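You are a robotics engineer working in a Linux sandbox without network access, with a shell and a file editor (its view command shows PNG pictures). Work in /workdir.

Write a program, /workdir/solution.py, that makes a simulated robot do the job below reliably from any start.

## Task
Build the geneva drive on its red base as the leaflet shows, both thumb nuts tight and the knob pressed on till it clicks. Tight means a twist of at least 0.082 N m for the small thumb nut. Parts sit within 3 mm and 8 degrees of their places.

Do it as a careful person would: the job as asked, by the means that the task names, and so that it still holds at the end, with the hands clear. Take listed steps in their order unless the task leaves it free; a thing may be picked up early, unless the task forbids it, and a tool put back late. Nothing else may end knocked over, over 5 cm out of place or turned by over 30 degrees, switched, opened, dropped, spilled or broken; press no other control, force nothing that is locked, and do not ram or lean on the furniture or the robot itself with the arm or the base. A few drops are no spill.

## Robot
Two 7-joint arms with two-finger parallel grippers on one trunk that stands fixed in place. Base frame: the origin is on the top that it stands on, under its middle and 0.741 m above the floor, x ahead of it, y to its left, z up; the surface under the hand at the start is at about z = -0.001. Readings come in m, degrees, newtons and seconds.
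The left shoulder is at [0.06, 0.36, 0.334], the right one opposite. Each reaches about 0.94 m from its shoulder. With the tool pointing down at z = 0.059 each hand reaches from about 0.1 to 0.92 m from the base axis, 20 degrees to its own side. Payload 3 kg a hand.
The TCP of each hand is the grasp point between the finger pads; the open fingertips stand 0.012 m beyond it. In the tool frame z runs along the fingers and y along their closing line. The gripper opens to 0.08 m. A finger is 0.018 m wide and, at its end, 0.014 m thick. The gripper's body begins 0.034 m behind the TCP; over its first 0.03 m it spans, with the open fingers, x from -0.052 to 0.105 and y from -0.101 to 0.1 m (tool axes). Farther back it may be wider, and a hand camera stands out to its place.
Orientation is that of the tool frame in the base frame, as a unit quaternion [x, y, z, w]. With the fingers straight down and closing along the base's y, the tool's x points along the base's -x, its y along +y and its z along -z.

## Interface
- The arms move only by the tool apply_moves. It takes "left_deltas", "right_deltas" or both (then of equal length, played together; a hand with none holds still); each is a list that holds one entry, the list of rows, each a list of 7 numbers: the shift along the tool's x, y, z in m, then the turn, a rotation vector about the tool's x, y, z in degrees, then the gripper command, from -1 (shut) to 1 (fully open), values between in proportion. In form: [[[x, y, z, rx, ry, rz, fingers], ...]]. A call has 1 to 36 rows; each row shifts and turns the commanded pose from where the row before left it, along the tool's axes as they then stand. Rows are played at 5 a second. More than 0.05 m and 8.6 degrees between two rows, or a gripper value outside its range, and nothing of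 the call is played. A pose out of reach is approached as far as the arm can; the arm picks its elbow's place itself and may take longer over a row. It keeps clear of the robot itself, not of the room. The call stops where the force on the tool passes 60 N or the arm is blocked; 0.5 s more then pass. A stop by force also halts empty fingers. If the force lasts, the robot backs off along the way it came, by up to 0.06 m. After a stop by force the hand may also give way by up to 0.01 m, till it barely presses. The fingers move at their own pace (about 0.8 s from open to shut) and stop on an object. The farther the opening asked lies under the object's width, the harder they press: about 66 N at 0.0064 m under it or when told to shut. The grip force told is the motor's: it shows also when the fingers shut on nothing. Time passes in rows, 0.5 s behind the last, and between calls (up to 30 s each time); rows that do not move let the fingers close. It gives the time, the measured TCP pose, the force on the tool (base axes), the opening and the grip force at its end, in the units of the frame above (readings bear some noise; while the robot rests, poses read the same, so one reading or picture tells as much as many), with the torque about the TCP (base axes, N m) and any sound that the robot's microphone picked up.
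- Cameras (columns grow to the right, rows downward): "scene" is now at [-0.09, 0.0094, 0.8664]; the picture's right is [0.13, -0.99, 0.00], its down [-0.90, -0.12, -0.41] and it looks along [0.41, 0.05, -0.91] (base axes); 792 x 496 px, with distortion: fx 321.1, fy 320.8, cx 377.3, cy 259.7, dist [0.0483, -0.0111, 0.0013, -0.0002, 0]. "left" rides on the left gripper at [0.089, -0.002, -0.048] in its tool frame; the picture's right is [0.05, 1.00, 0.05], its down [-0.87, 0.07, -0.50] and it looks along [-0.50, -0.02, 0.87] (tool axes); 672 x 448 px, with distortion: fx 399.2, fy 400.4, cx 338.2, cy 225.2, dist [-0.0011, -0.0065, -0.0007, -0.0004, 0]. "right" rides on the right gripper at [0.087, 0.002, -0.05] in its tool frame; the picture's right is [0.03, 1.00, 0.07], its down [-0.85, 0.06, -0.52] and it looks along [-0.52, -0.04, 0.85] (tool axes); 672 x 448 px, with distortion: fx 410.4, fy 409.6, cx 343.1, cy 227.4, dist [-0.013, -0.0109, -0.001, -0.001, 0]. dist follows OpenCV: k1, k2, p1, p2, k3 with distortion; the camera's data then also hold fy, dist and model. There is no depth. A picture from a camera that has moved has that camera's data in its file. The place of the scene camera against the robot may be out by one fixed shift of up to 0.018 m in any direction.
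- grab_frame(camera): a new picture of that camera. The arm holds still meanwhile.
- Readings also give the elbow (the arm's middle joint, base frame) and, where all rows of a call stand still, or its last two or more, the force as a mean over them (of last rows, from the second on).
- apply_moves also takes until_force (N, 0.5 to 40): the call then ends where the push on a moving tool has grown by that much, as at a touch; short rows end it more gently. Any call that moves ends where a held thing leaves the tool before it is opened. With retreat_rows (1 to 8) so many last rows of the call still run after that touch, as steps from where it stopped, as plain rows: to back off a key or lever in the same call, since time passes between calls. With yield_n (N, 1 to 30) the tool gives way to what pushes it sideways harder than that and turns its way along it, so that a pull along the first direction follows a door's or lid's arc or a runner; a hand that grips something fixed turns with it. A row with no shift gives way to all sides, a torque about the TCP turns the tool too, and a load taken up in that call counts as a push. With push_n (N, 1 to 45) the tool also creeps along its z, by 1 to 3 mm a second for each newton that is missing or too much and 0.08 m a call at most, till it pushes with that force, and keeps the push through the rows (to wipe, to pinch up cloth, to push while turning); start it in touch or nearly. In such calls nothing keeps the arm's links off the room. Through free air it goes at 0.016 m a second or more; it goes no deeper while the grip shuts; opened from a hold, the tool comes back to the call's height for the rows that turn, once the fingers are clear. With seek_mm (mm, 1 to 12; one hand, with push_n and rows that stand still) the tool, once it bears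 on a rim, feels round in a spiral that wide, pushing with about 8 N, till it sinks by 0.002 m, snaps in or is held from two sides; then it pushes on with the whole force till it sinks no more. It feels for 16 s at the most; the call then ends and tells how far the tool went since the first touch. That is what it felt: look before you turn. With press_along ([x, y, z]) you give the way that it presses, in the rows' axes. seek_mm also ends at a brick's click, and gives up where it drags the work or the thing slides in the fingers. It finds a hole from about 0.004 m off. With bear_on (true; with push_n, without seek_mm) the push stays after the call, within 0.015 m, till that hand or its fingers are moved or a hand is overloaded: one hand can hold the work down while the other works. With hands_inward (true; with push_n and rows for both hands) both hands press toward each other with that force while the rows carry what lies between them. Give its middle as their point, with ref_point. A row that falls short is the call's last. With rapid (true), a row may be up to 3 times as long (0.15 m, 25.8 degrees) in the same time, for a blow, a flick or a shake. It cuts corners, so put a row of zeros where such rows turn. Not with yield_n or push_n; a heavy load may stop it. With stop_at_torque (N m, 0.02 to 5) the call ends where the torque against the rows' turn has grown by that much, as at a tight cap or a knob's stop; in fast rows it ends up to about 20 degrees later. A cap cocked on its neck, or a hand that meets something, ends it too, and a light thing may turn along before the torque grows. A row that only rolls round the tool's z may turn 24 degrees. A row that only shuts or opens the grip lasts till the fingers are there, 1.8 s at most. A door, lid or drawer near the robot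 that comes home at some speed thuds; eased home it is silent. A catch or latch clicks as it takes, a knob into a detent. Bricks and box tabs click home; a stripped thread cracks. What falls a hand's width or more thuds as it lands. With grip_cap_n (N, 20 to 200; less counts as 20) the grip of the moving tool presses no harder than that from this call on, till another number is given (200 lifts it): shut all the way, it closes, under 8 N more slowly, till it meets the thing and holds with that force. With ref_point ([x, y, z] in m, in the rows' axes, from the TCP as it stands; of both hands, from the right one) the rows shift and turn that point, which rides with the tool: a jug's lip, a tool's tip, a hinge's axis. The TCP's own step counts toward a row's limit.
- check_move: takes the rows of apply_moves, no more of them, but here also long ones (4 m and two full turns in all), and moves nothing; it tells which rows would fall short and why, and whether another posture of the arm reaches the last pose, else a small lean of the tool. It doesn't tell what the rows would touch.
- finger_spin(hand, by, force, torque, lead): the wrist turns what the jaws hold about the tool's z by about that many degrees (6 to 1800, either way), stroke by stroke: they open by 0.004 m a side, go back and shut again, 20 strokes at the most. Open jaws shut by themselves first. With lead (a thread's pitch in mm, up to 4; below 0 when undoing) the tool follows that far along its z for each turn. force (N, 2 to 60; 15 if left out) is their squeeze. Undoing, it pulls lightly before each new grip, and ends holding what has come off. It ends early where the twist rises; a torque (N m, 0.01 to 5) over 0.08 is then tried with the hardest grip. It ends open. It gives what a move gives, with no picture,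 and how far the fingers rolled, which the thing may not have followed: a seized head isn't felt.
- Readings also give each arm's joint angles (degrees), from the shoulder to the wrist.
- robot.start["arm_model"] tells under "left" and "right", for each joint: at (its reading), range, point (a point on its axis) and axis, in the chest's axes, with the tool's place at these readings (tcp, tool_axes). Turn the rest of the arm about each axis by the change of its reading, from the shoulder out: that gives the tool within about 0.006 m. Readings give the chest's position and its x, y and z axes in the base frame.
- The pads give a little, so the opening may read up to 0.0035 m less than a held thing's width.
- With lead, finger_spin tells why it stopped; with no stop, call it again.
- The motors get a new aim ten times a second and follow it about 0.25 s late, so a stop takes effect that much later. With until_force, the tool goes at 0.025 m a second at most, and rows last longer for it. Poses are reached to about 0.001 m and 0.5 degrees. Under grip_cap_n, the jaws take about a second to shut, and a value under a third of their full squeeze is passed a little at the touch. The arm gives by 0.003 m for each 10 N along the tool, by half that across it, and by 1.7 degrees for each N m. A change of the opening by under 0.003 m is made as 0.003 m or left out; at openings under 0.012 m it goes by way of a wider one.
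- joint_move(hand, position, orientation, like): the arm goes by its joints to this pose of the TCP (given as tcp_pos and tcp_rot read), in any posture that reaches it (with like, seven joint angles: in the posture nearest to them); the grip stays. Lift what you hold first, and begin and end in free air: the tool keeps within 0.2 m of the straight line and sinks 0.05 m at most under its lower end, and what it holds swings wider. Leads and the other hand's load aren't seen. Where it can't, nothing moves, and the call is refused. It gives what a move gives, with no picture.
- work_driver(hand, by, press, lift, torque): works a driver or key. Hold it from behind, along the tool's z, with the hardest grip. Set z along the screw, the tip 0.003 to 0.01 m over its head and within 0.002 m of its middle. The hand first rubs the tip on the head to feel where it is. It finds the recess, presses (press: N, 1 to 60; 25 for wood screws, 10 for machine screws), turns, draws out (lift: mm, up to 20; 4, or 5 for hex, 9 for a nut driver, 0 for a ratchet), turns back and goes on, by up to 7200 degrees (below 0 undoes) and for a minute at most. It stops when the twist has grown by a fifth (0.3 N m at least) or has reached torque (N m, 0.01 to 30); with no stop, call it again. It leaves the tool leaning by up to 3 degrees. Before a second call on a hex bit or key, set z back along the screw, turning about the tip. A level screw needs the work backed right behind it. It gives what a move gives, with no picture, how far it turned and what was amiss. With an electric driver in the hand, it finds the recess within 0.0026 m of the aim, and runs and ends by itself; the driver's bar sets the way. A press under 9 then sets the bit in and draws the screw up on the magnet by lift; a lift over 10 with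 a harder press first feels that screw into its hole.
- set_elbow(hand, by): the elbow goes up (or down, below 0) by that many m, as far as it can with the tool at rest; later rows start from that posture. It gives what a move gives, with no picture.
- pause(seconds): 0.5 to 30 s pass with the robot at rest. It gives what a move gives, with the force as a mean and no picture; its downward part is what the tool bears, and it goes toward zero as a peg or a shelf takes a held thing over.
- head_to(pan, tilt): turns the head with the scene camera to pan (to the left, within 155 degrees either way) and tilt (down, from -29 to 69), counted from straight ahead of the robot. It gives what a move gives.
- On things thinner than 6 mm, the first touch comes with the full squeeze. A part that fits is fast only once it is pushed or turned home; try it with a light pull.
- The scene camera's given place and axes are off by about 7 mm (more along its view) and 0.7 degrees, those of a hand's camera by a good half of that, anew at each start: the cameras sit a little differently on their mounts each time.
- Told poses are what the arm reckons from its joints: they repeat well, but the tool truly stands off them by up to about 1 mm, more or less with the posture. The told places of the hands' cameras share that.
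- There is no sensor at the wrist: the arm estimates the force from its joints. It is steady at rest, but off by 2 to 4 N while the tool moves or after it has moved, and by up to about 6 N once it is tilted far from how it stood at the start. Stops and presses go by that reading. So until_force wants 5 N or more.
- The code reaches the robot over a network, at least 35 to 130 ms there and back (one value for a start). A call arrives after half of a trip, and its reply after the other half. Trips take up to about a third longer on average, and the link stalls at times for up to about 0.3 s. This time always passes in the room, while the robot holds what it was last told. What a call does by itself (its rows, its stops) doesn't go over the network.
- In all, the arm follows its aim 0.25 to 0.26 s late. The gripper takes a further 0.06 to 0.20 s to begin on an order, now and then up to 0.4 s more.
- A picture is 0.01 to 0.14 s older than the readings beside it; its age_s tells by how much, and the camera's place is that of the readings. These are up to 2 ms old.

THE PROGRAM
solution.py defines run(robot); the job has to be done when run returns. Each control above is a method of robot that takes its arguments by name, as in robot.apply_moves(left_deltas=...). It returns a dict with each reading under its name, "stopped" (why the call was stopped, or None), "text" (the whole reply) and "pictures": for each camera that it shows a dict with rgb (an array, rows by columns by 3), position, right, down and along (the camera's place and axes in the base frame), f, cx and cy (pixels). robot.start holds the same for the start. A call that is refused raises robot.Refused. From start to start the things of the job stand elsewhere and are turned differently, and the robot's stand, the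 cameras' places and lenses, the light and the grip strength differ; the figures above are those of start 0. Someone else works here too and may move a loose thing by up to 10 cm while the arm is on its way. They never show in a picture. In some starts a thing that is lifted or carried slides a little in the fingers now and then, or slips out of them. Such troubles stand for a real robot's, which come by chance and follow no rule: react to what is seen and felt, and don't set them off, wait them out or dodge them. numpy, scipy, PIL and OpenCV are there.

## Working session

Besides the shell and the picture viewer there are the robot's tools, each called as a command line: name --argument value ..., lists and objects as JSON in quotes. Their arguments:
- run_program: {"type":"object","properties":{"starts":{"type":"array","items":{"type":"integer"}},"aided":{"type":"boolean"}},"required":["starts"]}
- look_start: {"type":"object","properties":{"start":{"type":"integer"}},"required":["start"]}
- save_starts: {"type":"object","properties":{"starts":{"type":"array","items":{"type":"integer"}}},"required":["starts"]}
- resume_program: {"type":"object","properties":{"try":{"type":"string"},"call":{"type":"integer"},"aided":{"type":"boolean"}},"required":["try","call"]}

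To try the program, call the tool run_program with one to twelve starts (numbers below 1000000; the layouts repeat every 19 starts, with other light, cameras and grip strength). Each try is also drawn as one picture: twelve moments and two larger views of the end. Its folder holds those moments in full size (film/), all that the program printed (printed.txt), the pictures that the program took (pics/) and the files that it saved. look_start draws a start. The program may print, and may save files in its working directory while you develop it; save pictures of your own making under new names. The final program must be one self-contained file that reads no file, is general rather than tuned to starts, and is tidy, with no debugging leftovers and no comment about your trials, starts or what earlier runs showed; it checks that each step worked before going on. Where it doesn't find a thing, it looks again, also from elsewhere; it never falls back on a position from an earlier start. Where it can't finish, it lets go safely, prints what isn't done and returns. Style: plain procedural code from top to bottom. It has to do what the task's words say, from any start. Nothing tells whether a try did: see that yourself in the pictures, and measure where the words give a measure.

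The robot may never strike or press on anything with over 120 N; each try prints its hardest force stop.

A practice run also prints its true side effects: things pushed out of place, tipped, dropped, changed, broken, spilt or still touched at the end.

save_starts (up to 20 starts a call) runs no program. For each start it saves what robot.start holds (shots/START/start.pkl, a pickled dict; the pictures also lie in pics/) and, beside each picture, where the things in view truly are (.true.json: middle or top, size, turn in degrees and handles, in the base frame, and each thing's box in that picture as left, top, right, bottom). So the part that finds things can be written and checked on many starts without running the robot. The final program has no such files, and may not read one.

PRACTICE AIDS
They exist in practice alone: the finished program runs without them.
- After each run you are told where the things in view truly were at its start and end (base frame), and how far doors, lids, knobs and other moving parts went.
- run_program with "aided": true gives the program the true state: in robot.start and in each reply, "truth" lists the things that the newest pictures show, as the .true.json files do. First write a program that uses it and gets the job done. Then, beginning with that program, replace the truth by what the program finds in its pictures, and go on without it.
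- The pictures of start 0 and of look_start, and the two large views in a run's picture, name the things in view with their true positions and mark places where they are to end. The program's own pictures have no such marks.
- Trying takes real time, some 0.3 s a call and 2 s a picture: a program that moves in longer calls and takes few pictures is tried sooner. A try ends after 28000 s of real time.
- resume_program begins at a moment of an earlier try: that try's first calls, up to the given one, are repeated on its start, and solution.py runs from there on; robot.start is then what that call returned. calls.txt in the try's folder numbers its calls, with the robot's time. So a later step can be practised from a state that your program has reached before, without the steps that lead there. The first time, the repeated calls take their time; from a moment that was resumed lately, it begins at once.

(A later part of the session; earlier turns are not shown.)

```bash
cd /workdir && wc -l src/*.py && cat src/80_build.py
```

```text
   25 src/00_head.py
  122 src/10_geom.py
  149 src/20_shapes.py
  125 src/30_fit.py
   85 src/40_room.py
  349 src/50_arm.py
  105 src/60_calib.py
   57 src/62_model.py
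  302 src/65_find.py
  241 src/70_grip.py
  225 src/80_build.py
   97 src/85_run.py
 1882 total
# ---------------------------------------------------------------- taking, carrying and letting go

NUT_TORQUE, NUT_PITCH = 0.2, 1.25  # N m, mm


def take(part, pick):
    """Grips a part, after a last look at it from the hand that takes it, and lifts it."""
    hand, back = pick.hand, pose(-APPROACH * UP)
    go_to(hand, pick.posture)
    set_fingers(hand, pick.opening)
    if not go_straight(hand, pick.tool @ back, until_force=12):
        raise Trouble(f'the hand met something on its way to the {part.kind}')
    view = look(hand)
    view.others = fixed_things()
    T = refine(part.shape, part.pose, [view], freedom(0.0015, 0.0003, 0.3, 2), (8, 6, 4, 3, 2))
    if agreement(part.shape, T, [view]) < 0.2:
        raise Trouble(f'the {part.kind} is no longer where it was')
    tool = T @ inverse(part.pose) @ pick.tool
    go_straight(hand, tool @ back)
    go_straight(hand, tool, step=0.004, until_force=10)
    off = carried(inverse(tool_of(hand)), tool[:3, 3])
    if length(off) > 0.003:
        world.failed_postures[hand].append(joints_of(hand))
        raise Trouble(f'the fingers do not get round the {part.kind}')
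    set_fingers(hand, 0)
    if abs(gap_of(hand) - pick.width) > 0.003:
        set_fingers(hand, pick.opening)
        raise Trouble(f'the fingers did not catch the {part.kind}')
    pick.pose = shifted(pick.pose, off * [1, 0, 1])
    world.held = pick
    forget(part)
    rise(hand)


def sight_held(view):
    """Measures how the part sits in the fingers; it may have slid down or swung in them."""
    held = world.held
    level = unit(np.cross(view.tool[:3, 1], UP))
    pads = pose(carried(view.tool, 0.006 * UP), np.stack([level, view.tool[:3, 1], np.cross(level, view.tool[:3, 1])], 1))
    T = view.tool @ held.pose
    still = refine(held.shape, T, [view], (0.0007, 0.0005, 0.0004, 0.005, 0.01, 0.04), frame=pads)
    lever = abs(carried(inverse(pads) @ T, held.shape.middle)[0])
    sway = min(1 + 2000 * lever, 10)
    starts = [shifted(pads @ pose(R=turn(1, swing)) @ inverse(pads) @ T, -sag * UP)
              for swing in (0, -sway, sway) for sag in (0, 0.004)]
    spreads = (0.001, 0.0005, 0.003, 0.01, 0.01 * sway, 0.06)
    fits = [refine(held.shape, start, [view], spreads, (14, 10, 7, 5, 3, 2, 2), pads) for start in starts]
    slid = max(fits, key=lambda fit: agreement(held.shape, fit, [view]))
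    shares = [agreement(held.shape, fit, [view]) for fit in (still, slid)]
    held.pose = inverse(view.tool) @ (slid if shares[1] > 1.2 * shares[0] + 0.04 else still)
    return max(shares) > 0.15


def tool_for(T):
    """The tool pose that brings the held part to T."""
    return T @ inverse(world.held.pose)


def height_over(T):
    return tool_of(world.held.hand)[2, 3] - tool_for(T)[2, 3]


def let_go():
    held, world.held = world.held, None
    set_fingers(held.hand, max(held.width + 0.007, 0.0125))
    rise(held.hand)


def set_down(placing):
    """Lays the held part down at a free place."""
    held, goal = world.held, placing.goal
    go_to(held.hand, placing.posture)
    sight_held(look(held.hand))
    go_straight(held.hand, shifted(tool_for(goal.pose), 0.015 * UP), until_force=12)
    go_straight(held.hand, shifted(tool_for(goal.pose), -0.0015 * UP), step=0.002, until_force=7)
    let_go()
    world.loose.append(noted(held.kind, goal.rest))


def put_aside():
    """Lays down what is held: at a free place or else back where it was."""
    held = world.held
    found = placings(held, resting_goals(held.shape, (0, 15, -15)), obstacles())
    if not found and not LOOKS[held.kind][3]:
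        found = placings(held, resting_goals(held.shape, (90, -90)), obstacles())
    before = held.tool @ held.pose
    set_down(found[0] if found else SimpleNamespace(posture=held.posture, goal=SimpleNamespace(pose=before, rest=before)))


# ---------------------------------------------------------------- mounting a part

def line_up(step, goal):
    """Holds the part just over what it goes on and gives its seat as the same picture shows it."""
    held = world.held
    seat = seat_of(step, world.base, world.drive) @ spin(goal.yaw)
    if not go_straight(held.hand, shifted(tool_for(seat), (goal.depth + 0.012) * UP), until_force=12):
        raise Trouble(f'the {held.kind} met something on its way to its place')
    view = look(held.hand)
    if not sight_held(view):
        raise Trouble(f'the {held.kind} is not seen in the fingers')
    base = sight_model(view, [(held.shape, view.tool @ held.pose)])
    seat = seat_of(step, base, world.drive) @ spin(goal.yaw)
    if step.kind in HOSTS:
        host = seat_of(HOSTS[step.kind], base, world.drive)
        seen = refine(world.shapes[HOSTS[step.kind].kind], host, [view], freedom(0.0005, 0.0002, swing=1))
        seat[:3, 3] = carried(seen @ inverse(host), seat[:3, 3])
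    go_straight(held.hand, shifted(tool_for(seat), (goal.depth + 0.004) * UP), step=0.002, until_force=12)
    return seat


def press(force, **options):
    """Pushes the held part straight down."""
    hand = world.held.hand
    play(hand, np.zeros((10, 6)), push_n=force, press_along=(-tool_of(hand)[2, :3]).tolist(), **options)
    world.aim[hand] = tool_of(hand)


def lift_by(height):
    hand = world.held.hand
    go_straight(hand, shifted(world.aim[hand], height * UP), step=0.004)


def lower(goal, seat):
    """Lowers the held part onto its seat. It feels for the hole on a rim and tries small turns on a dowel or cam."""
    held, points = world.held, obstacles()
    short = next((short for short in np.arange(0, goal.slide, MM) if hand_is_clear(
        held.hand, shifted(tool_for(seat), short * UP), held.width + 0.007, 0, points)), goal.slide)
    for twist, force in ((0, 7), (0, 15), (1, 11), (-1, 11), (2, 11), (-2, 11), (3, 11), (-3, 11)):
        turned_seat = seat @ spin(twist)
        if twist:
            lift_by(0.003)
            go_straight(held.hand, shifted(tool_for(turned_seat), height_over(seat) * UP))
        go_straight(held.hand, shifted(tool_for(turned_seat), (short or -0.002) * UP),
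                    step=0.001 if held.kind in HOSTS else 0.002, until_force=force)
        if height_over(seat) > max(goal.depth - 0.005, short + 0.0015):
            press(8, seek_mm=2 if held.kind in HOSTS else 4)
            if height_over(seat) > goal.depth - 0.005:
                return False
            seat = shifted(seat, (tool_of(held.hand) - tool_for(turned_seat))[:3, 3] * [1, 1, 0])
        if height_over(seat) < short + 0.002:
            return True
    return False


def click_home():
    """Presses the knob harder and harder till it clicks."""
    for force in (12, 18, 25, 33, 44):
        if not world.heard:
            press(force)
    if not world.heard:
        raise Trouble('the knob did not click')


def straighten(step):
    """Turns the drive, by the held part, to where the leaflet shows it."""
    hand, axle = world.held.hand, world.base @ pose(sized([-POST_X, 0, 0]))
    part = inverse(axle) @ world.aim[hand] @ world.held.pose
    off = wrapped(heading(part[:, 3 if step.kind in HOSTS else 0]) - 90, 180)
    if abs(off) > 1:
        go_straight(hand, axle @ spin(-off) @ inverse(axle) @ world.aim[hand], step=0.001, until_force=15)
    world.drive = 0.0 if abs(off) > 1 else off


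def screw_on(goal, seat):
    """Sets the held nut on its post and spins it down till it is tight."""
    held = world.held
    if angle_between(held.pose[:3, 2], -UP) > 4 or length(held.pose[:2, 3]) > 0.002:
        raise Trouble('the nut sits askew in the fingers')
    go_straight(held.hand, tool_for(seat), step=0.001, until_force=6)
    if height_over(seat) > goal.depth + 0.004:
        raise Trouble('the nut does not find its post')
    world.held = None
    for _ in range(4):
        reply = command('finger_spin', hand=held.hand, by=1800, force=15, torque=NUT_TORQUE, lead=NUT_PITCH)
        world.aim[held.hand], world.opening[held.hand] = tool_of(held.hand), gap_of(held.hand)
        if reply['stopped'] or tool_of(held.hand)[2, 3] < (seat @ inverse(held.pose))[2, 3] - 0.002:
            break
    rise(held.hand)
    if 'torque asked for' not in reply['text']:
        world.last_seen = seat[:3, 3]
        raise Trouble('the nut did not come tight')


def shows_seated(step, view):
    seat = seat_of(step, sight_model(view), world.drive)
    shape = world.shapes[step.kind]
    T = refine(shape, seat, [view], freedom(0.0004, 0.002, 1, 3), (8, 6, 4, 3, 2))
    return agreement(shape, T, [view]) > 0.2 and length((T - seat)[:3, 3]) < 0.0028


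def confirm(step, hand):
    """Checks in pictures that a step's part is on its seat, and counts it as built."""
    world.built.append(step)
    middle = carried(seat_of(step, world.base, world.drive), world.shapes[step.kind].middle)
    view = look(hand)
    for _ in range(3):
        if view and shows_seated(step, view):
            return
        view = view_of(middle, 0.19, (-10, 5, 20), unlike=view)
    world.built.pop()
    world.last_seen = middle
    raise Trouble(f'the {step.kind} is not seen on its seat')


def mount(step, placing):
    """Brings the held part onto its seat and lets it go."""
    hand, goal = world.held.hand, placing.goal
    go_to(hand, placing.posture)
    world.heard = False
    if step.kind == 'nut':
        screw_on(goal, line_up(step, goal))
    else:
        for _ in range(3):
            seat = line_up(step, goal)
            if lower(goal, seat):
                break
            lift_by(goal.depth + 0.008 - height_over(seat))
        else:
            raise Trouble(f'the {step.kind} does not go onto its seat')
        if step.kind == 'knob':
            click_home()
        if step.driven:
            straighten(step)
        let_go()
    confirm(step, hand)
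```

```bash
cd /workdir && cat src/85_run.py src/70_grip.py
```

```text
# ---------------------------------------------------------------- the job

def begin(robot):
    """Sets up what is known before anything has moved."""
    vars(world).clear()
    world.robot, world.reading, world.random = robot, robot.start, np.random.default_rng(0)
    world.table, world.drive, world.built, world.loose = 0.0, 0.0, [], []
    world.held, world.last_seen, world.base_lost, world.heard = None, None, False, False
    world.base, world.scale, world.shapes = pose(), 1.0, make_shapes(1.0)
    world.aim = {hand: tool_of(hand) for hand in HANDS}
    world.opening = {hand: gap_of(hand) for hand in HANDS}
    world.mount = {hand: inverse(tool_of(hand)) @ make_view(robot.start['pictures'][hand]).told for hand in HANDS}
    world.mount_error = {hand: np.eye(4) for hand in HANDS}
    world.failed_postures = {hand: [] for hand in HANDS}
    read_room(make_view(robot.start['pictures']['scene']))
    world.parked = {hand: parking_postures(hand)[0] for hand in HANDS}


def get_bearings():
    """Takes the arms out of the scene camera's view, finds the room and the base, and looks over both boards."""
    for pan in (None, 0, 15, -15):
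        try:
            for hand in HANDS:
                park(hand)
            if pan is not None:
                command('head_to', pan=pan, tilt=64)
            if not read_room(make_view(world.robot.grab_frame(camera='scene')['pictures']['scene'])):
                raise Trouble('the scene camera does not show the base, both boards and the leaflet')
            rough = world.base[:3, 3]
            measure_base()
            break
        except Trouble as trouble:
            print(trouble)
    else:
        raise Trouble('the work is not found')
    correction = world.base[:3, 3] - rough
    world.leaflet = shifted(world.leaflet, correction) @ pose([-0.008, 0, 0])
    world.walls = [(normal, distance + min(0, normal @ correction)) for normal, distance in world.walls]
    world.boards = [shifted(board, correction) for board in world.boards]
    for board in sorted(world.boards, key=lambda board: board[1, 3]):
        survey(board[:3, 3])


def recover():
    """Gets the hands clear and empty, and finds the base again if it has moved."""
    for hand in HANDS:
        rise(hand)
    if world.held:
        put_aside()
    if world.base_lost:
        find_base(world.random.choice(HANDS))
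        world.base_lost = False


def do_step(step):
    """Mounts one part. If it cannot be mounted as it lies, it is first laid down in a better way."""
    for _ in range(10):
        try:
            recover()
            part = locate(step.kind)
            if part is None:
                print(f'the {step.kind} is not found')
                break
            plan = plan_step(part, step, obstacles(part))
            if plan is None:
                forget(part)
                raise Trouble(f'no hand can take the {step.kind} as it lies')
            pick, placing = plan
            take(part, pick)
            if placing.goal.rest is None:
                mount(step, placing)
                print(f'The {step.kind} is in place.')
                return
            set_down(placing)
        except Trouble as trouble:
            print(trouble)
    raise Trouble(f'the {step.kind} could not be mounted')


def run(robot):
    begin(robot)
    try:
        get_bearings()
        for step in STEPS:
            do_step(step)
        print('The geneva drive is built.')
    except Trouble as trouble:
        print(f'Stopped: {trouble}. Not mounted:', ', '.join(step.kind for step in STEPS[len(world.built):]))
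    for _ in range(3):
        try:
            world.base_lost = False
            recover()
            for hand in HANDS:
                park(hand)
            return
        except Trouble as trouble:
            print(trouble)
# ---------------------------------------------------------------- choosing a grip

FINGERTIP, APPROACH, SPIN_STROKE = 0.012, 0.03, 150
# Where the fingers hold each kind (mm): x of an upright axis, the width across it, the lowest and highest z
# of that band, and the z for the fingers' ends.
HOLDS = {'short collar': (0, 23.8, 0, 12, 3), 'tall collar': (0, 21.8, 0, 23, 12), 'drive arm': (0, 26, 0, 10, 2),
         'drive pin': (0, 10, 1, 24, 12), 'lock cam': (0, 26, 10, 21.8, 12), 'star wheel': (0, 23.8, 8, 19.8, 10.5),
         'crank': (0, 24, 0, 10, 2), 'nut': (0, 25.6, 5, 16, 5.5), 'knob': (0, 18.2, 14, 26, 14)}
PEG_HOLDS = {'drive arm': (-22, 6, 10, 39, 20), 'crank': (-42, 6, 10, 19, 11.6)}
# How far a part may slide down its post by itself, because the post's top stops the palm.
SLIDES = {'short collar': 28, 'tall collar': 16, 'drive arm': 16}
TILTS = (0, 15, -15, 30, -30, 45, -45, -38, 58, -58, 72, -72, 90, -90)
STANDING, LYING = turn(1, [0, 15, -15]), turn(1, [90, -90])


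def hand_boxes(opening, spare):
    """The gripper as boxes (least corner, greatest corner) in the tool frame, with spare room round the fingers."""
    half = opening / 2
    return np.array([
        [(-0.009 - spare, half, -0.01), (0.009 + spare, half + 0.014 + spare, FINGERTIP)],
        [(-0.011 - spare, half + 0.003, -0.034), (0.011 + spare, half + 0.027 + spare, -0.01)],
        [(-0.025, -0.105, -0.1), (0.025, 0.105, -0.033)],
        [(-0.054, -0.027, -0.1), (0.0, 0.027, -0.043)],
        [(0.0, -0.017, -0.1), (0.08, 0.017, -0.056)]])


def hand_is_clear(hand, T, opening, spare, points):
    """Whether the gripper at T keeps off the table and off these points."""
    boxes, camera = hand_boxes(opening, spare), (world.mount[hand] @ world.mount_error[hand])[:3, 3] + [0.003, 0, -0.008]
    upward = np.r_[T[2, 0], -abs(T[2, 1]), T[2, 2]]
    if T[2, 3] - world.table + min((boxes * upward).min(1).sum(1).min(), camera @ T[2, :3] - 0.022) < 0.0012:
        return False
    local = carried(inverse(T), points)
    local = local[local[:, 2] < FINGERTIP + 0.002]
    if (length(local - camera) < 0.024).any():
        return False
    local[:, 1] = np.abs(local[:, 1])
    return (np.maximum(boxes[:, None, 0] - local, local - boxes[:, None, 1]).max(2) > 0.0012).all()


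def obstacles(apart_from=None):
    """Points on the loose parts, the model, the boards, the leaflet and the plates that the robot stands on."""
    plates = level_grid(np.arange(-0.1, 0.17, 0.005), np.arange(-0.47, 0.47, 0.005), 0.0).reshape(-1, 3)
    things = fixed_things() + [(part.shape, part.pose) for part in world.loose if part is not apart_from]
    sheet = level_grid(np.linspace(0, 0.5, 20), np.linspace(-1, 1, 50), 0).reshape(-1, 3)[:, [0, 1, 0]]
    sheet = carried(world.leaflet, sheet * [LEAFLET_LEAN, LEAFLET_HALF_WIDTH, LEAFLET_HEIGHT])
    return np.concatenate([plates[footing_gap(plates) < 0.003], sheet] + [carried(T, shape.skin) for shape, T in things])


def grips_across(hold, tilts, sides=None):
    """Grips that close across a hold's axis, with the tool at these tilts against it; from any side by default."""
    x, width, low, high, ends = sized(hold)
    band = np.arange(low, high, MM / 2)[:, None] * UP
    grips = []
    for tilt in tilts:
        for back in np.arange(0, 9, 2) - 6 * np.sin(np.radians(tilt)) ** 2:
            tool = pose(ends * UP, pointing_down(0, tilt)) @ pose(-(FINGERTIP + back * MM) * UP)
            across, _, along = carried(inverse(tool), band).T
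            depth = FINGERTIP - along[np.abs(across) < 0.009]
            contact = (depth > 0).sum() / 2
            if contact >= 3.5 and depth.max() > 0.0025:
                cost = abs(tilt) / 12 + 0.5 * max(0, 8 - contact) + 0.1 * back + 0.6
                grips.append(SimpleNamespace(x=x, tool=tool, width=width, sides=sides, cost=cost))
    return grips


def main_grips(kind, tilts):
    return grips_across(HOLDS[kind], tilts, (0, 180) if kind in PEG_HOLDS else None)


def grips_for_moving(part):
    """All grips that carry a part as it lies: also by its peg, by one end or from end to end."""
    grips = main_grips(part.kind, TILTS)
    if part.kind in PEG_HOLDS:
        grips += grips_across(PEG_HOLDS[part.kind], TILTS)
    elif not LOOKS[part.kind][3]:
        width, height = HOLDS[part.kind][1], 2 * part.shape.middle[2] / sized(1)
        if part.kind != 'nut':
            for z in (-3.5, 2, height - 2, height + 2):
                grips += grips_across((0, width, 0, HOLDS[part.kind][3], z), (58, -58, 72, -72, 90, -90))
        for side in (90, -90):
            endwise = pose(part.shape.middle, turn(1, 90) @ turn(2, side))
            grips += [SimpleNamespace(x=0, tool=endwise @ pose([aside, 0, depth - FINGERTIP]), width=sized(height),
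                                      sides=None, cost=8 - 400 * depth + 500 * abs(aside))
                      for aside in (0, 0.0035, -0.0035, 0.007, -0.007)
                      for depth in np.arange(sized(width) / 2 - 0.002, 0.0015, -0.0025)]
    return grips


def rough_grips(part):
    """Grips from above between any two opposite spots of a part. It may shift as the fingers shut."""
    skin, middle = carried(part.pose, part.shape.skin), carried(part.pose, part.shape.core.mean(0))
    grips = []
    for yaw, tilt in np.mgrid[0:360:15, -45:46:15].T.reshape(-1, 2):
        for aside, depth in np.mgrid[-8:9:8, -6:7:3].T.reshape(-1, 2) * MM:
            tool = pose(middle, pointing_down(yaw, tilt)) @ pose([aside, 0, depth - FINGERTIP])
            local = carried(inverse(tool), skin)
            between = local[(np.abs(local[:, 0]) < 0.009) & (local[:, 2] < FINGERTIP)]
            if len(between) < 10:
                continue
            one, other = (between[np.abs(between[:, 1] - y) < MM].mean(0) for y in np.sort(between[:, 1])[[0, -1]])
            skew, width = angle_between(other - one, [0, 1, 0]), np.ptp(between[:, 1])
            hold = FINGERTIP - max(one[2], other[2])
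            if skew < 14 and hold > 0.002 and max(abs(one[0]), abs(other[0])) < 0.0065 and width < 0.04:
                centred = inverse(part.pose) @ tool @ pose([0, (one[1] + other[1]) / 2, 0])
                cost = skew / 5 + abs(tilt) / 15 + 200 * abs(aside) + 600 * max(0, 0.005 - hold)
                grips.append(SimpleNamespace(x=0, tool=centred, width=width, sides=(0,), cost=cost))
    return grips


def way_down(hand, T, above, near, roll=0):
    """The posture at a pose above from which the tool gets down to T, and its cost; or (None, inf)."""
    low, cost = best_posture(hand, T, near, pull=0.003, roll=roll)
    if low is None:
        return None, np.inf
    high, _ = best_posture(hand, above, low, pull=0.2)
    if high is None or np.abs(high - low).max() > 50:
        return None, np.inf
    return high, cost


def picks(hand, part, grip, points):
    """The ways to take a part with a grip, turned to any side round its axis; the best first."""
    is_round = not LOOKS[part.kind][3]
    ends = [part.pose]
    if part.kind in ('short collar', 'tall collar', 'drive pin'):
        ends.append(part.pose @ pose(2 * part.shape.middle, turn(0, 180)))
    found = []
    for T in ends:
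        for yaw in grip.sides or heading(T[2, :3]) + np.arange(0, 360, 15):
            tool = T @ pose([grip.x, 0, 0]) @ spin(yaw) @ grip.tool
            if tool[2, 2] > -0.55 or abs(tool[2, 1]) > 0.6:
                continue
            for squeeze, (wider, spare) in enumerate(((0.012, 0.003), (0.007, 0.002), (0.005, 0.0005))):
                opening = max(grip.width + wider, 0.0125)
                if hand_is_clear(hand, tool, opening, spare, points):
                    above = clear_above(tool @ pose(-APPROACH * UP), load_of(hand))
                    posture, cost = way_down(hand, tool, above, joints_of(hand))
                    if posture is not None:
                        found.append(SimpleNamespace(
                            hand=hand, kind=part.kind, shape=part.shape, width=grip.width, opening=opening, tool=tool,
                            pose=inverse(tool) @ T @ spin(yaw * is_round), posture=posture,
                            cost=grip.cost + cost + squeeze ** 2 + 4 * abs(tool[2, 1])))
                    break
    return sorted(found, key=lambda pick: pick.cost)


def least_height(pick, tool, most, points):
    """How far above a tool pose, up to most, the hand has to stay to be clear both shut and open; or None."""
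    near = points[length(points - tool[:3, 3]) < 0.17]
    for height in np.arange(0, most + MM, 0.002):
        if all(hand_is_clear(pick.hand, shifted(tool, height * UP), pick.width + wider, 0.001, near)
               for wider in (0.007, -0.001)):
            return height
    return None


def placings(pick, goals, points):
    """The ways to bring a part that is taken like this to each of the goals; the best first."""
    load = carried(pick.pose, pick.shape.corners[::6])
    found = []
    for goal in goals:
        tool = goal.pose @ inverse(pick.pose)
        short = least_height(pick, tool, goal.slide, points)
        if short is not None:
            above = clear_above(shifted(tool, goal.depth * UP), load)
            posture, cost = way_down(pick.hand, shifted(tool, short * UP), above, pick.posture, goal.roll)
            if posture is not None:
                found.append(SimpleNamespace(goal=goal, posture=posture, cost=cost + goal.cost + 60 * short))
    return sorted(found, key=lambda placing: placing.cost)


def plan_move(part, grips, goals, others):
    """The best pick and placing that bring a part to one of the goals, clear of other things' points; or None."""
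    around = np.concatenate([others[length(others - part.middle) < 0.2], carried(part.pose, part.shape.skin)])
    best, least = None, np.inf
    for grip in sorted(grips, key=lambda grip: grip.cost):
        if grip.cost + 2.5 > least:
            break
        for hand in HANDS:
            for pick in picks(hand, part, grip, around)[:24 if LOOKS[part.kind][3] else 1]:
                if pick.cost + 0.8 < least:
                    for placing in placings(pick, goals, others)[:1]:
                        if pick.cost + placing.cost < least:
                            best, least = (pick, placing), pick.cost + placing.cost
    return best


def seat_goals(step):
    """A step's seat in each of the turns in which its part fits there."""
    T = seat_of(step, world.base, world.drive)
    return [SimpleNamespace(pose=T @ spin(yaw), yaw=yaw, rest=None, depth=sized(step.entry - step.seat[2]), cost=0,
                            slide=sized(SLIDES.get(step.kind, 0)), roll=SPIN_STROKE * (step.kind == 'nut'))
            for yaw in range(0, 360, LOOKS[step.kind][3] or 15)]


def resting_goals(shape, leans):
    """Free places on the boards at which to let a part go with one of these leans, and how it then rests."""
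    things = model_things(world.base, world.drive) + [(part.shape, part.pose) for part in world.loose]
    taken = np.concatenate([carried(T, other.skin[::8]) for other, T in things])

    def on_spot(spot, R):
        return pose(spot - (shape.corners @ R[2]).min() * UP, R)

    goals = []
    for board, size in slabs()[:-1]:
        steps = np.linspace(-1, 1, 7) * min(0.06, size[1] - shape.radius)
        spots = carried(board, level_grid(steps, steps, size[2]).reshape(-1, 3))
        free = length((spots[:, None] - taken)[..., :2]).min(1) - shape.radius
        ease = 2 * np.minimum(free, 0.05) + np.minimum(room_gap(spots), 0.18) + np.minimum(pedestal_gap(spots), 0.25)
        best = np.argmax(ease + (free > 0.01))
        for R in (turn(2, yaw) @ lean for lean in leans for yaw in range(0, 360, 30) if free[best] > 0.01):
            flat = laid_flat(R, (0, 90, 180))
            goals.append(SimpleNamespace(pose=on_spot(spots[best], R), rest=on_spot(spots[best], flat), depth=0, slide=0,
                                         roll=0, cost=angle_between(R[:, 2], flat[:, 2]) / 6 + 10 * (0.53 - ease[best])))
    return goals


def plan_step(part, step, others, regrips=2):
    """The pick and placing that mount a part or, failing that, lay it down so that it can be mounted. Else None."""
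    upright = [tilt for tilt in TILTS if abs(tilt) <= (0 if part.kind == 'nut' else 60)]
    plan = plan_move(part, main_grips(part.kind, upright), seat_goals(step), others)
    if plan:
        return plan
    is_round = not LOOKS[part.kind][3]
    for more, leans in enumerate([STANDING, LYING][:min(regrips, 1 + is_round)]):
        goals = resting_goals(part.shape, leans)
        while goals:
            plan = plan_move(part, grips_for_moving(part), goals, others)
            if plan is None:
                break
            rest = plan[1].goal.rest
            if plan_step(noted(part.kind, rest), step, others, more):
                return plan
            goals = [goal for goal in goals if np.abs(goal.rest - rest)[:, 2 * is_round:].max() > 0.02]
    return None


def plan_rescue(part, others):
    """The pick and placing that only get a part out of a tight spot onto a board; or None."""
    return plan_move(part, rough_grips(part), resting_goals(part.shape, [part.pose[:3, :3]]), others)
```

```bash
cd /workdir && cat src/00_head.py src/10_geom.py src/40_room.py
```

```text
"""Builds the geneva drive on its red base, in the order of the leaflet.

Lengths are in metres and angles in degrees unless a name says otherwise.
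A pose is a 4 x 4 matrix in the base frame.
"""
from types import SimpleNamespace

import cv2
import numpy as np
from scipy import ndimage
from scipy.spatial.transform import Rotation

HANDS = ('left', 'right')
UP = np.array([0.0, 0.0, 1.0])
MM = 0.001

world = SimpleNamespace()  # all that is known about this start; run() fills it


class Trouble(Exception):
    """A step did not work."""


class Slipped(Trouble):
    """The part that was held has left the fingers."""
# ---------------------------------------------------------------- poses and pictures

def turn(axis, degrees):
    """Rotation matrix (or a stack of them) about the x, y or z axis (0, 1, 2)."""
    angle = np.radians(np.asarray(degrees, float))
    c, s = np.cos(angle), np.sin(angle)
    i, j = (axis + 1) % 3, (axis + 2) % 3
    R = np.zeros(angle.shape + (3, 3))
    R[..., axis, axis] = 1
    R[..., i, i], R[..., i, j], R[..., j, i], R[..., j, j] = c, -s, s, c
    return R


def pose(position=(0, 0, 0), R=np.eye(3)):
    T = np.eye(4)
    T[:3, :3], T[:3, 3] = R, position
    return T


def spin(degrees):
    return pose(R=turn(2, degrees))


def inverse(T):
    return pose(-T[:3, 3] @ T[:3, :3], T[:3, :3].T)


def shifted(T, by):
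    return pose(by) @ T


def carried(T, points):
    return np.asarray(points) @ T[:3, :3].T + T[:3, 3]


def nudge(step):
    """Pose from a shift and a rotation vector in radians."""
    return pose(step[:3], cv2.Rodrigues(np.asarray(step[3:6], float))[0])


def rotation_vector(R):
    return Rotation.from_matrix(R).as_rotvec()


def length(v):
    return np.sqrt((np.asarray(v) ** 2).sum(-1))


def unit(v):
    return np.asarray(v) / np.maximum(length(v), 1e-12)[..., None]


def angle_between(a, b):
    return np.degrees(np.arccos(np.clip(unit(a) @ unit(b), -1, 1)))


def heading(v):
    return np.degrees(np.arctan2(v[1], v[0]))


def wrapped(degrees, period=360):
    return (degrees + period / 2) % period - period / 2


def make_view(picture):
    """A picture with its camera pose and its colours as logarithms, so that light cancels out."""
    U, _, V = np.linalg.svd(np.stack([picture[axis] for axis in ('right', 'down', 'along')], 1))
    told = pose(picture['position'], U @ V)
    rgb = picture['rgb'].astype(np.float32)
    return SimpleNamespace(
        told=told, pose=told, others=[], rgb=rgb, tone=np.log(cv2.GaussianBlur(rgb, (0, 0), 0.7) + 6),
        K=np.array([[picture['f'], 0, picture['cx']],
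                    [0, picture.get('fy', picture['f']), picture['cy']], [0, 0, 1]]),
        dist=np.array(picture.get('dist', np.zeros(5)), float))


def project(view, points):
    """Pixels of points in the base frame."""
    q = (points - view.pose[:3, 3]) @ view.pose[:3, :3]
    depth = np.maximum(q[..., 2], 0.55 * np.hypot(q[..., 0], q[..., 1]) + 1e-9)
    x, y = q[..., 0] / depth, q[..., 1] / depth
    k1, k2, p1, p2, k3 = view.dist
    r = x * x + y * y
    stretch = 1 + r * (k1 + r * (k2 + r * k3))
    u = x * stretch + 2 * p1 * x * y + p2 * (r + 2 * x * x)
    v = y * stretch + 2 * p2 * x * y + p1 * (r + 2 * y * y)
    return np.stack([u * view.K[0, 0] + view.K[0, 2], v * view.K[1, 1] + view.K[1, 2]], -1)


def on_level(view, pixels, z):
    """Where the rays through these pixels meet the height z."""
    flat = cv2.undistortPoints(np.array(pixels, float).reshape(-1, 1, 2), view.K, view.dist)[:, 0]
    rays = np.c_[flat, np.ones(len(flat))] @ view.pose[:3, :3].T
    return view.pose[:3, 3] + rays * ((z - view.pose[2, 3]) / np.minimum(rays[:, 2:], -0.01))


def in_picture(view, pixels, border=2):
    height, width = view.rgb.shape[:2]
    return ((pixels > border) & (pixels < [width - 1 - border, height - 1 - border])).all(-1)


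def sample(image, pixels):
    """Values of an image at a 2-D array of pixels."""
    return cv2.remap(image, pixels.astype(np.float32), None, cv2.INTER_LINEAR,
                     borderMode=cv2.BORDER_REPLICATE)


def hue_of(tone):
    """Red over green and green over blue."""
    return tone[..., :2] - tone[..., 1:]


def level_grid(xs, ys, z):
    x, y = np.meshgrid(xs, ys, indexing='ij')
    return np.stack([x, y, np.full(x.shape, z)], -1)


def patches(mask, least):
    """The connected parts of a mask with at least so many cells, the largest first."""
    labels, _ = ndimage.label(mask)
    sizes = np.bincount(labels.ravel())[1:]
    return [labels == i + 1 for i in np.argsort(-sizes) if sizes[i] >= least]
# ---------------------------------------------------------------- the room, from the scene camera

LEAFLET_HALF_WIDTH, LEAFLET_HEIGHT, LEAFLET_LEAN = 0.21, 0.265, 0.139
WALL_DOUBT = 0.045  # the scene camera may show a wall this much too far off


def grey_of(view):
    """The camera's colour cast: the commonest hue of the bright pixels (robot, walls, paper)."""
    hues = hue_of(view.tone)[(view.rgb.max(2) < 245) & (view.rgb.min(2) > 50)]
    grey = np.median(hues, 0)
    for _ in range(6):
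        off = length(hues - grey)
        grey = np.median(hues[off <= max(0.06, np.percentile(off, 5))], 0)
    return grey


def rectangle_pose(points):
    """Pose of the smallest rectangle round level points, with x along its longer side."""
    middle, (a, b), angle = cv2.minAreaRect(np.float32(points[:, :2] / MM))
    return pose([middle[0] * MM, middle[1] * MM, world.table], turn(2, angle + 90 * (b > a)))


def find_leaflet(view):
    """Pose of the middle of the leaflet's lower edge, with x toward its back."""
    across = np.linspace(-0.95, 0.95, 12)[:, None] * [0, LEAFLET_HALF_WIDTH, 0]
    slope, side = np.array([LEAFLET_LEAN, 0, LEAFLET_HEIGHT]), np.array([0, LEAFLET_HALF_WIDTH, 0])
    upward = np.linspace(0.05, 0.95, 9)[:, None] * slope
    rim = np.concatenate([across, across + slope, upward + side, upward - side])
    outward = np.repeat(unit(np.array([-slope, slope, side, -side])), [12, 12, 9, 9], 0)
    paper = cv2.morphologyEx(view.tone[..., 2], cv2.MORPH_CLOSE, np.ones((7, 7)))

    def contrast(places, yaw, gap):
        inner, outer = (sample(paper, project(view, places[:, None] + (rim + s * outward) @ turn(2, yaw).T))
                        for s in (-gap, gap))
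        return np.tanh((inner - outer) / 0.15).mean(1)

    places = level_grid(np.arange(0.3, 0.7, 0.012), np.arange(-0.4, 0.4, 0.012), world.table).reshape(-1, 3)
    yaws = np.arange(-60, 61, 3.0)
    scores = np.array([contrast(places, yaw, 0.012) for yaw in yaws])
    i, j = np.unravel_index(scores.argmax(), scores.shape)
    places = places[j] + level_grid(*[np.arange(-0.015, 0.015, 0.003)] * 2, 0).reshape(-1, 3)
    yaws = yaws[i] + np.arange(-3, 4)
    scores = np.array([contrast(places, yaw, 0.007) for yaw in yaws])
    i, j = np.unravel_index(scores.argmax(), scores.shape)
    return pose(places[j], turn(2, yaws[i])), scores.max()


def find_walls(grid, wood):
    """The walls along the table's far and right edges, each as (outward normal, distance)."""
    rim = grid[wood & ~ndimage.binary_erosion(wood)]
    inside = grid[wood][::5]
    best, most = None, -1
    for yaw in np.arange(-44, 45):
        normals = np.array([[1, 0, 0], [0, -1, 0]]) @ turn(2, yaw).T
        distances = np.percentile(inside @ normals.T, 99.6, axis=0)
        along = (np.abs(rim @ normals.T - distances) < 0.008).sum()
        if along > most:
            best, most = list(zip(normals, distances - WALL_DOUBT)), along
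    return best


def read_room(view):
    """Finds the leaflet, the walls, the two boards and the base. Tells whether all were seen."""
    cell = 0.004
    grid = level_grid(np.arange(-0.3, 1.1, cell), np.arange(-1.0, 1.0, cell), world.table + 0.006)
    pixels = project(view, grid)
    tone = sample(cv2.GaussianBlur(view.tone, (0, 0), 1.0), pixels)
    hue = hue_of(tone) - grey_of(view)
    world.leaflet, clearness = find_leaflet(view)
    local = carried(inverse(world.leaflet), grid)
    ahead = ((grid[..., 0] > 0) & (grid[..., 0] < 0.65) & (np.abs(grid[..., 1]) < 0.6)
             & ((local[..., 0] < 0) | (np.abs(local[..., 1]) > LEAFLET_HALF_WIDTH)))
    green, red = ahead & (hue[..., 0] < -0.09), ahead & (hue[..., 0] > 0.33)
    bare = ahead & ~green & ~red & (np.abs(grid[..., 1]) < 0.25)
    world.wood = np.median(hue[bare], 0)
    wood = (length(hue - world.wood) < 0.5 * length(world.wood)) & in_picture(view, pixels)
    wood &= tone[..., 1] > np.median(tone[bare, 1]) - 0.6
    wood &= (local[..., 0] < 0) | (np.abs(local[..., 1]) > LEAFLET_HALF_WIDTH)
    world.walls = find_walls(grid, np.any(patches(ndimage.binary_opening(wood, iterations=2), 1500), 0))
    boards, bases = (patches(ndimage.binary_opening(mask, iterations=2), area / cell ** 2)
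                     for mask, area in ((green, 0.015), (red, 0.012)))
    world.boards = [rectangle_pose(grid[patch]) for patch in boards[:2]]
    if bases:
        world.base = rectangle_pose(grid[bases[0]])
    return bool(bases) and len(boards) >= 2 and clearness > 0.4
```

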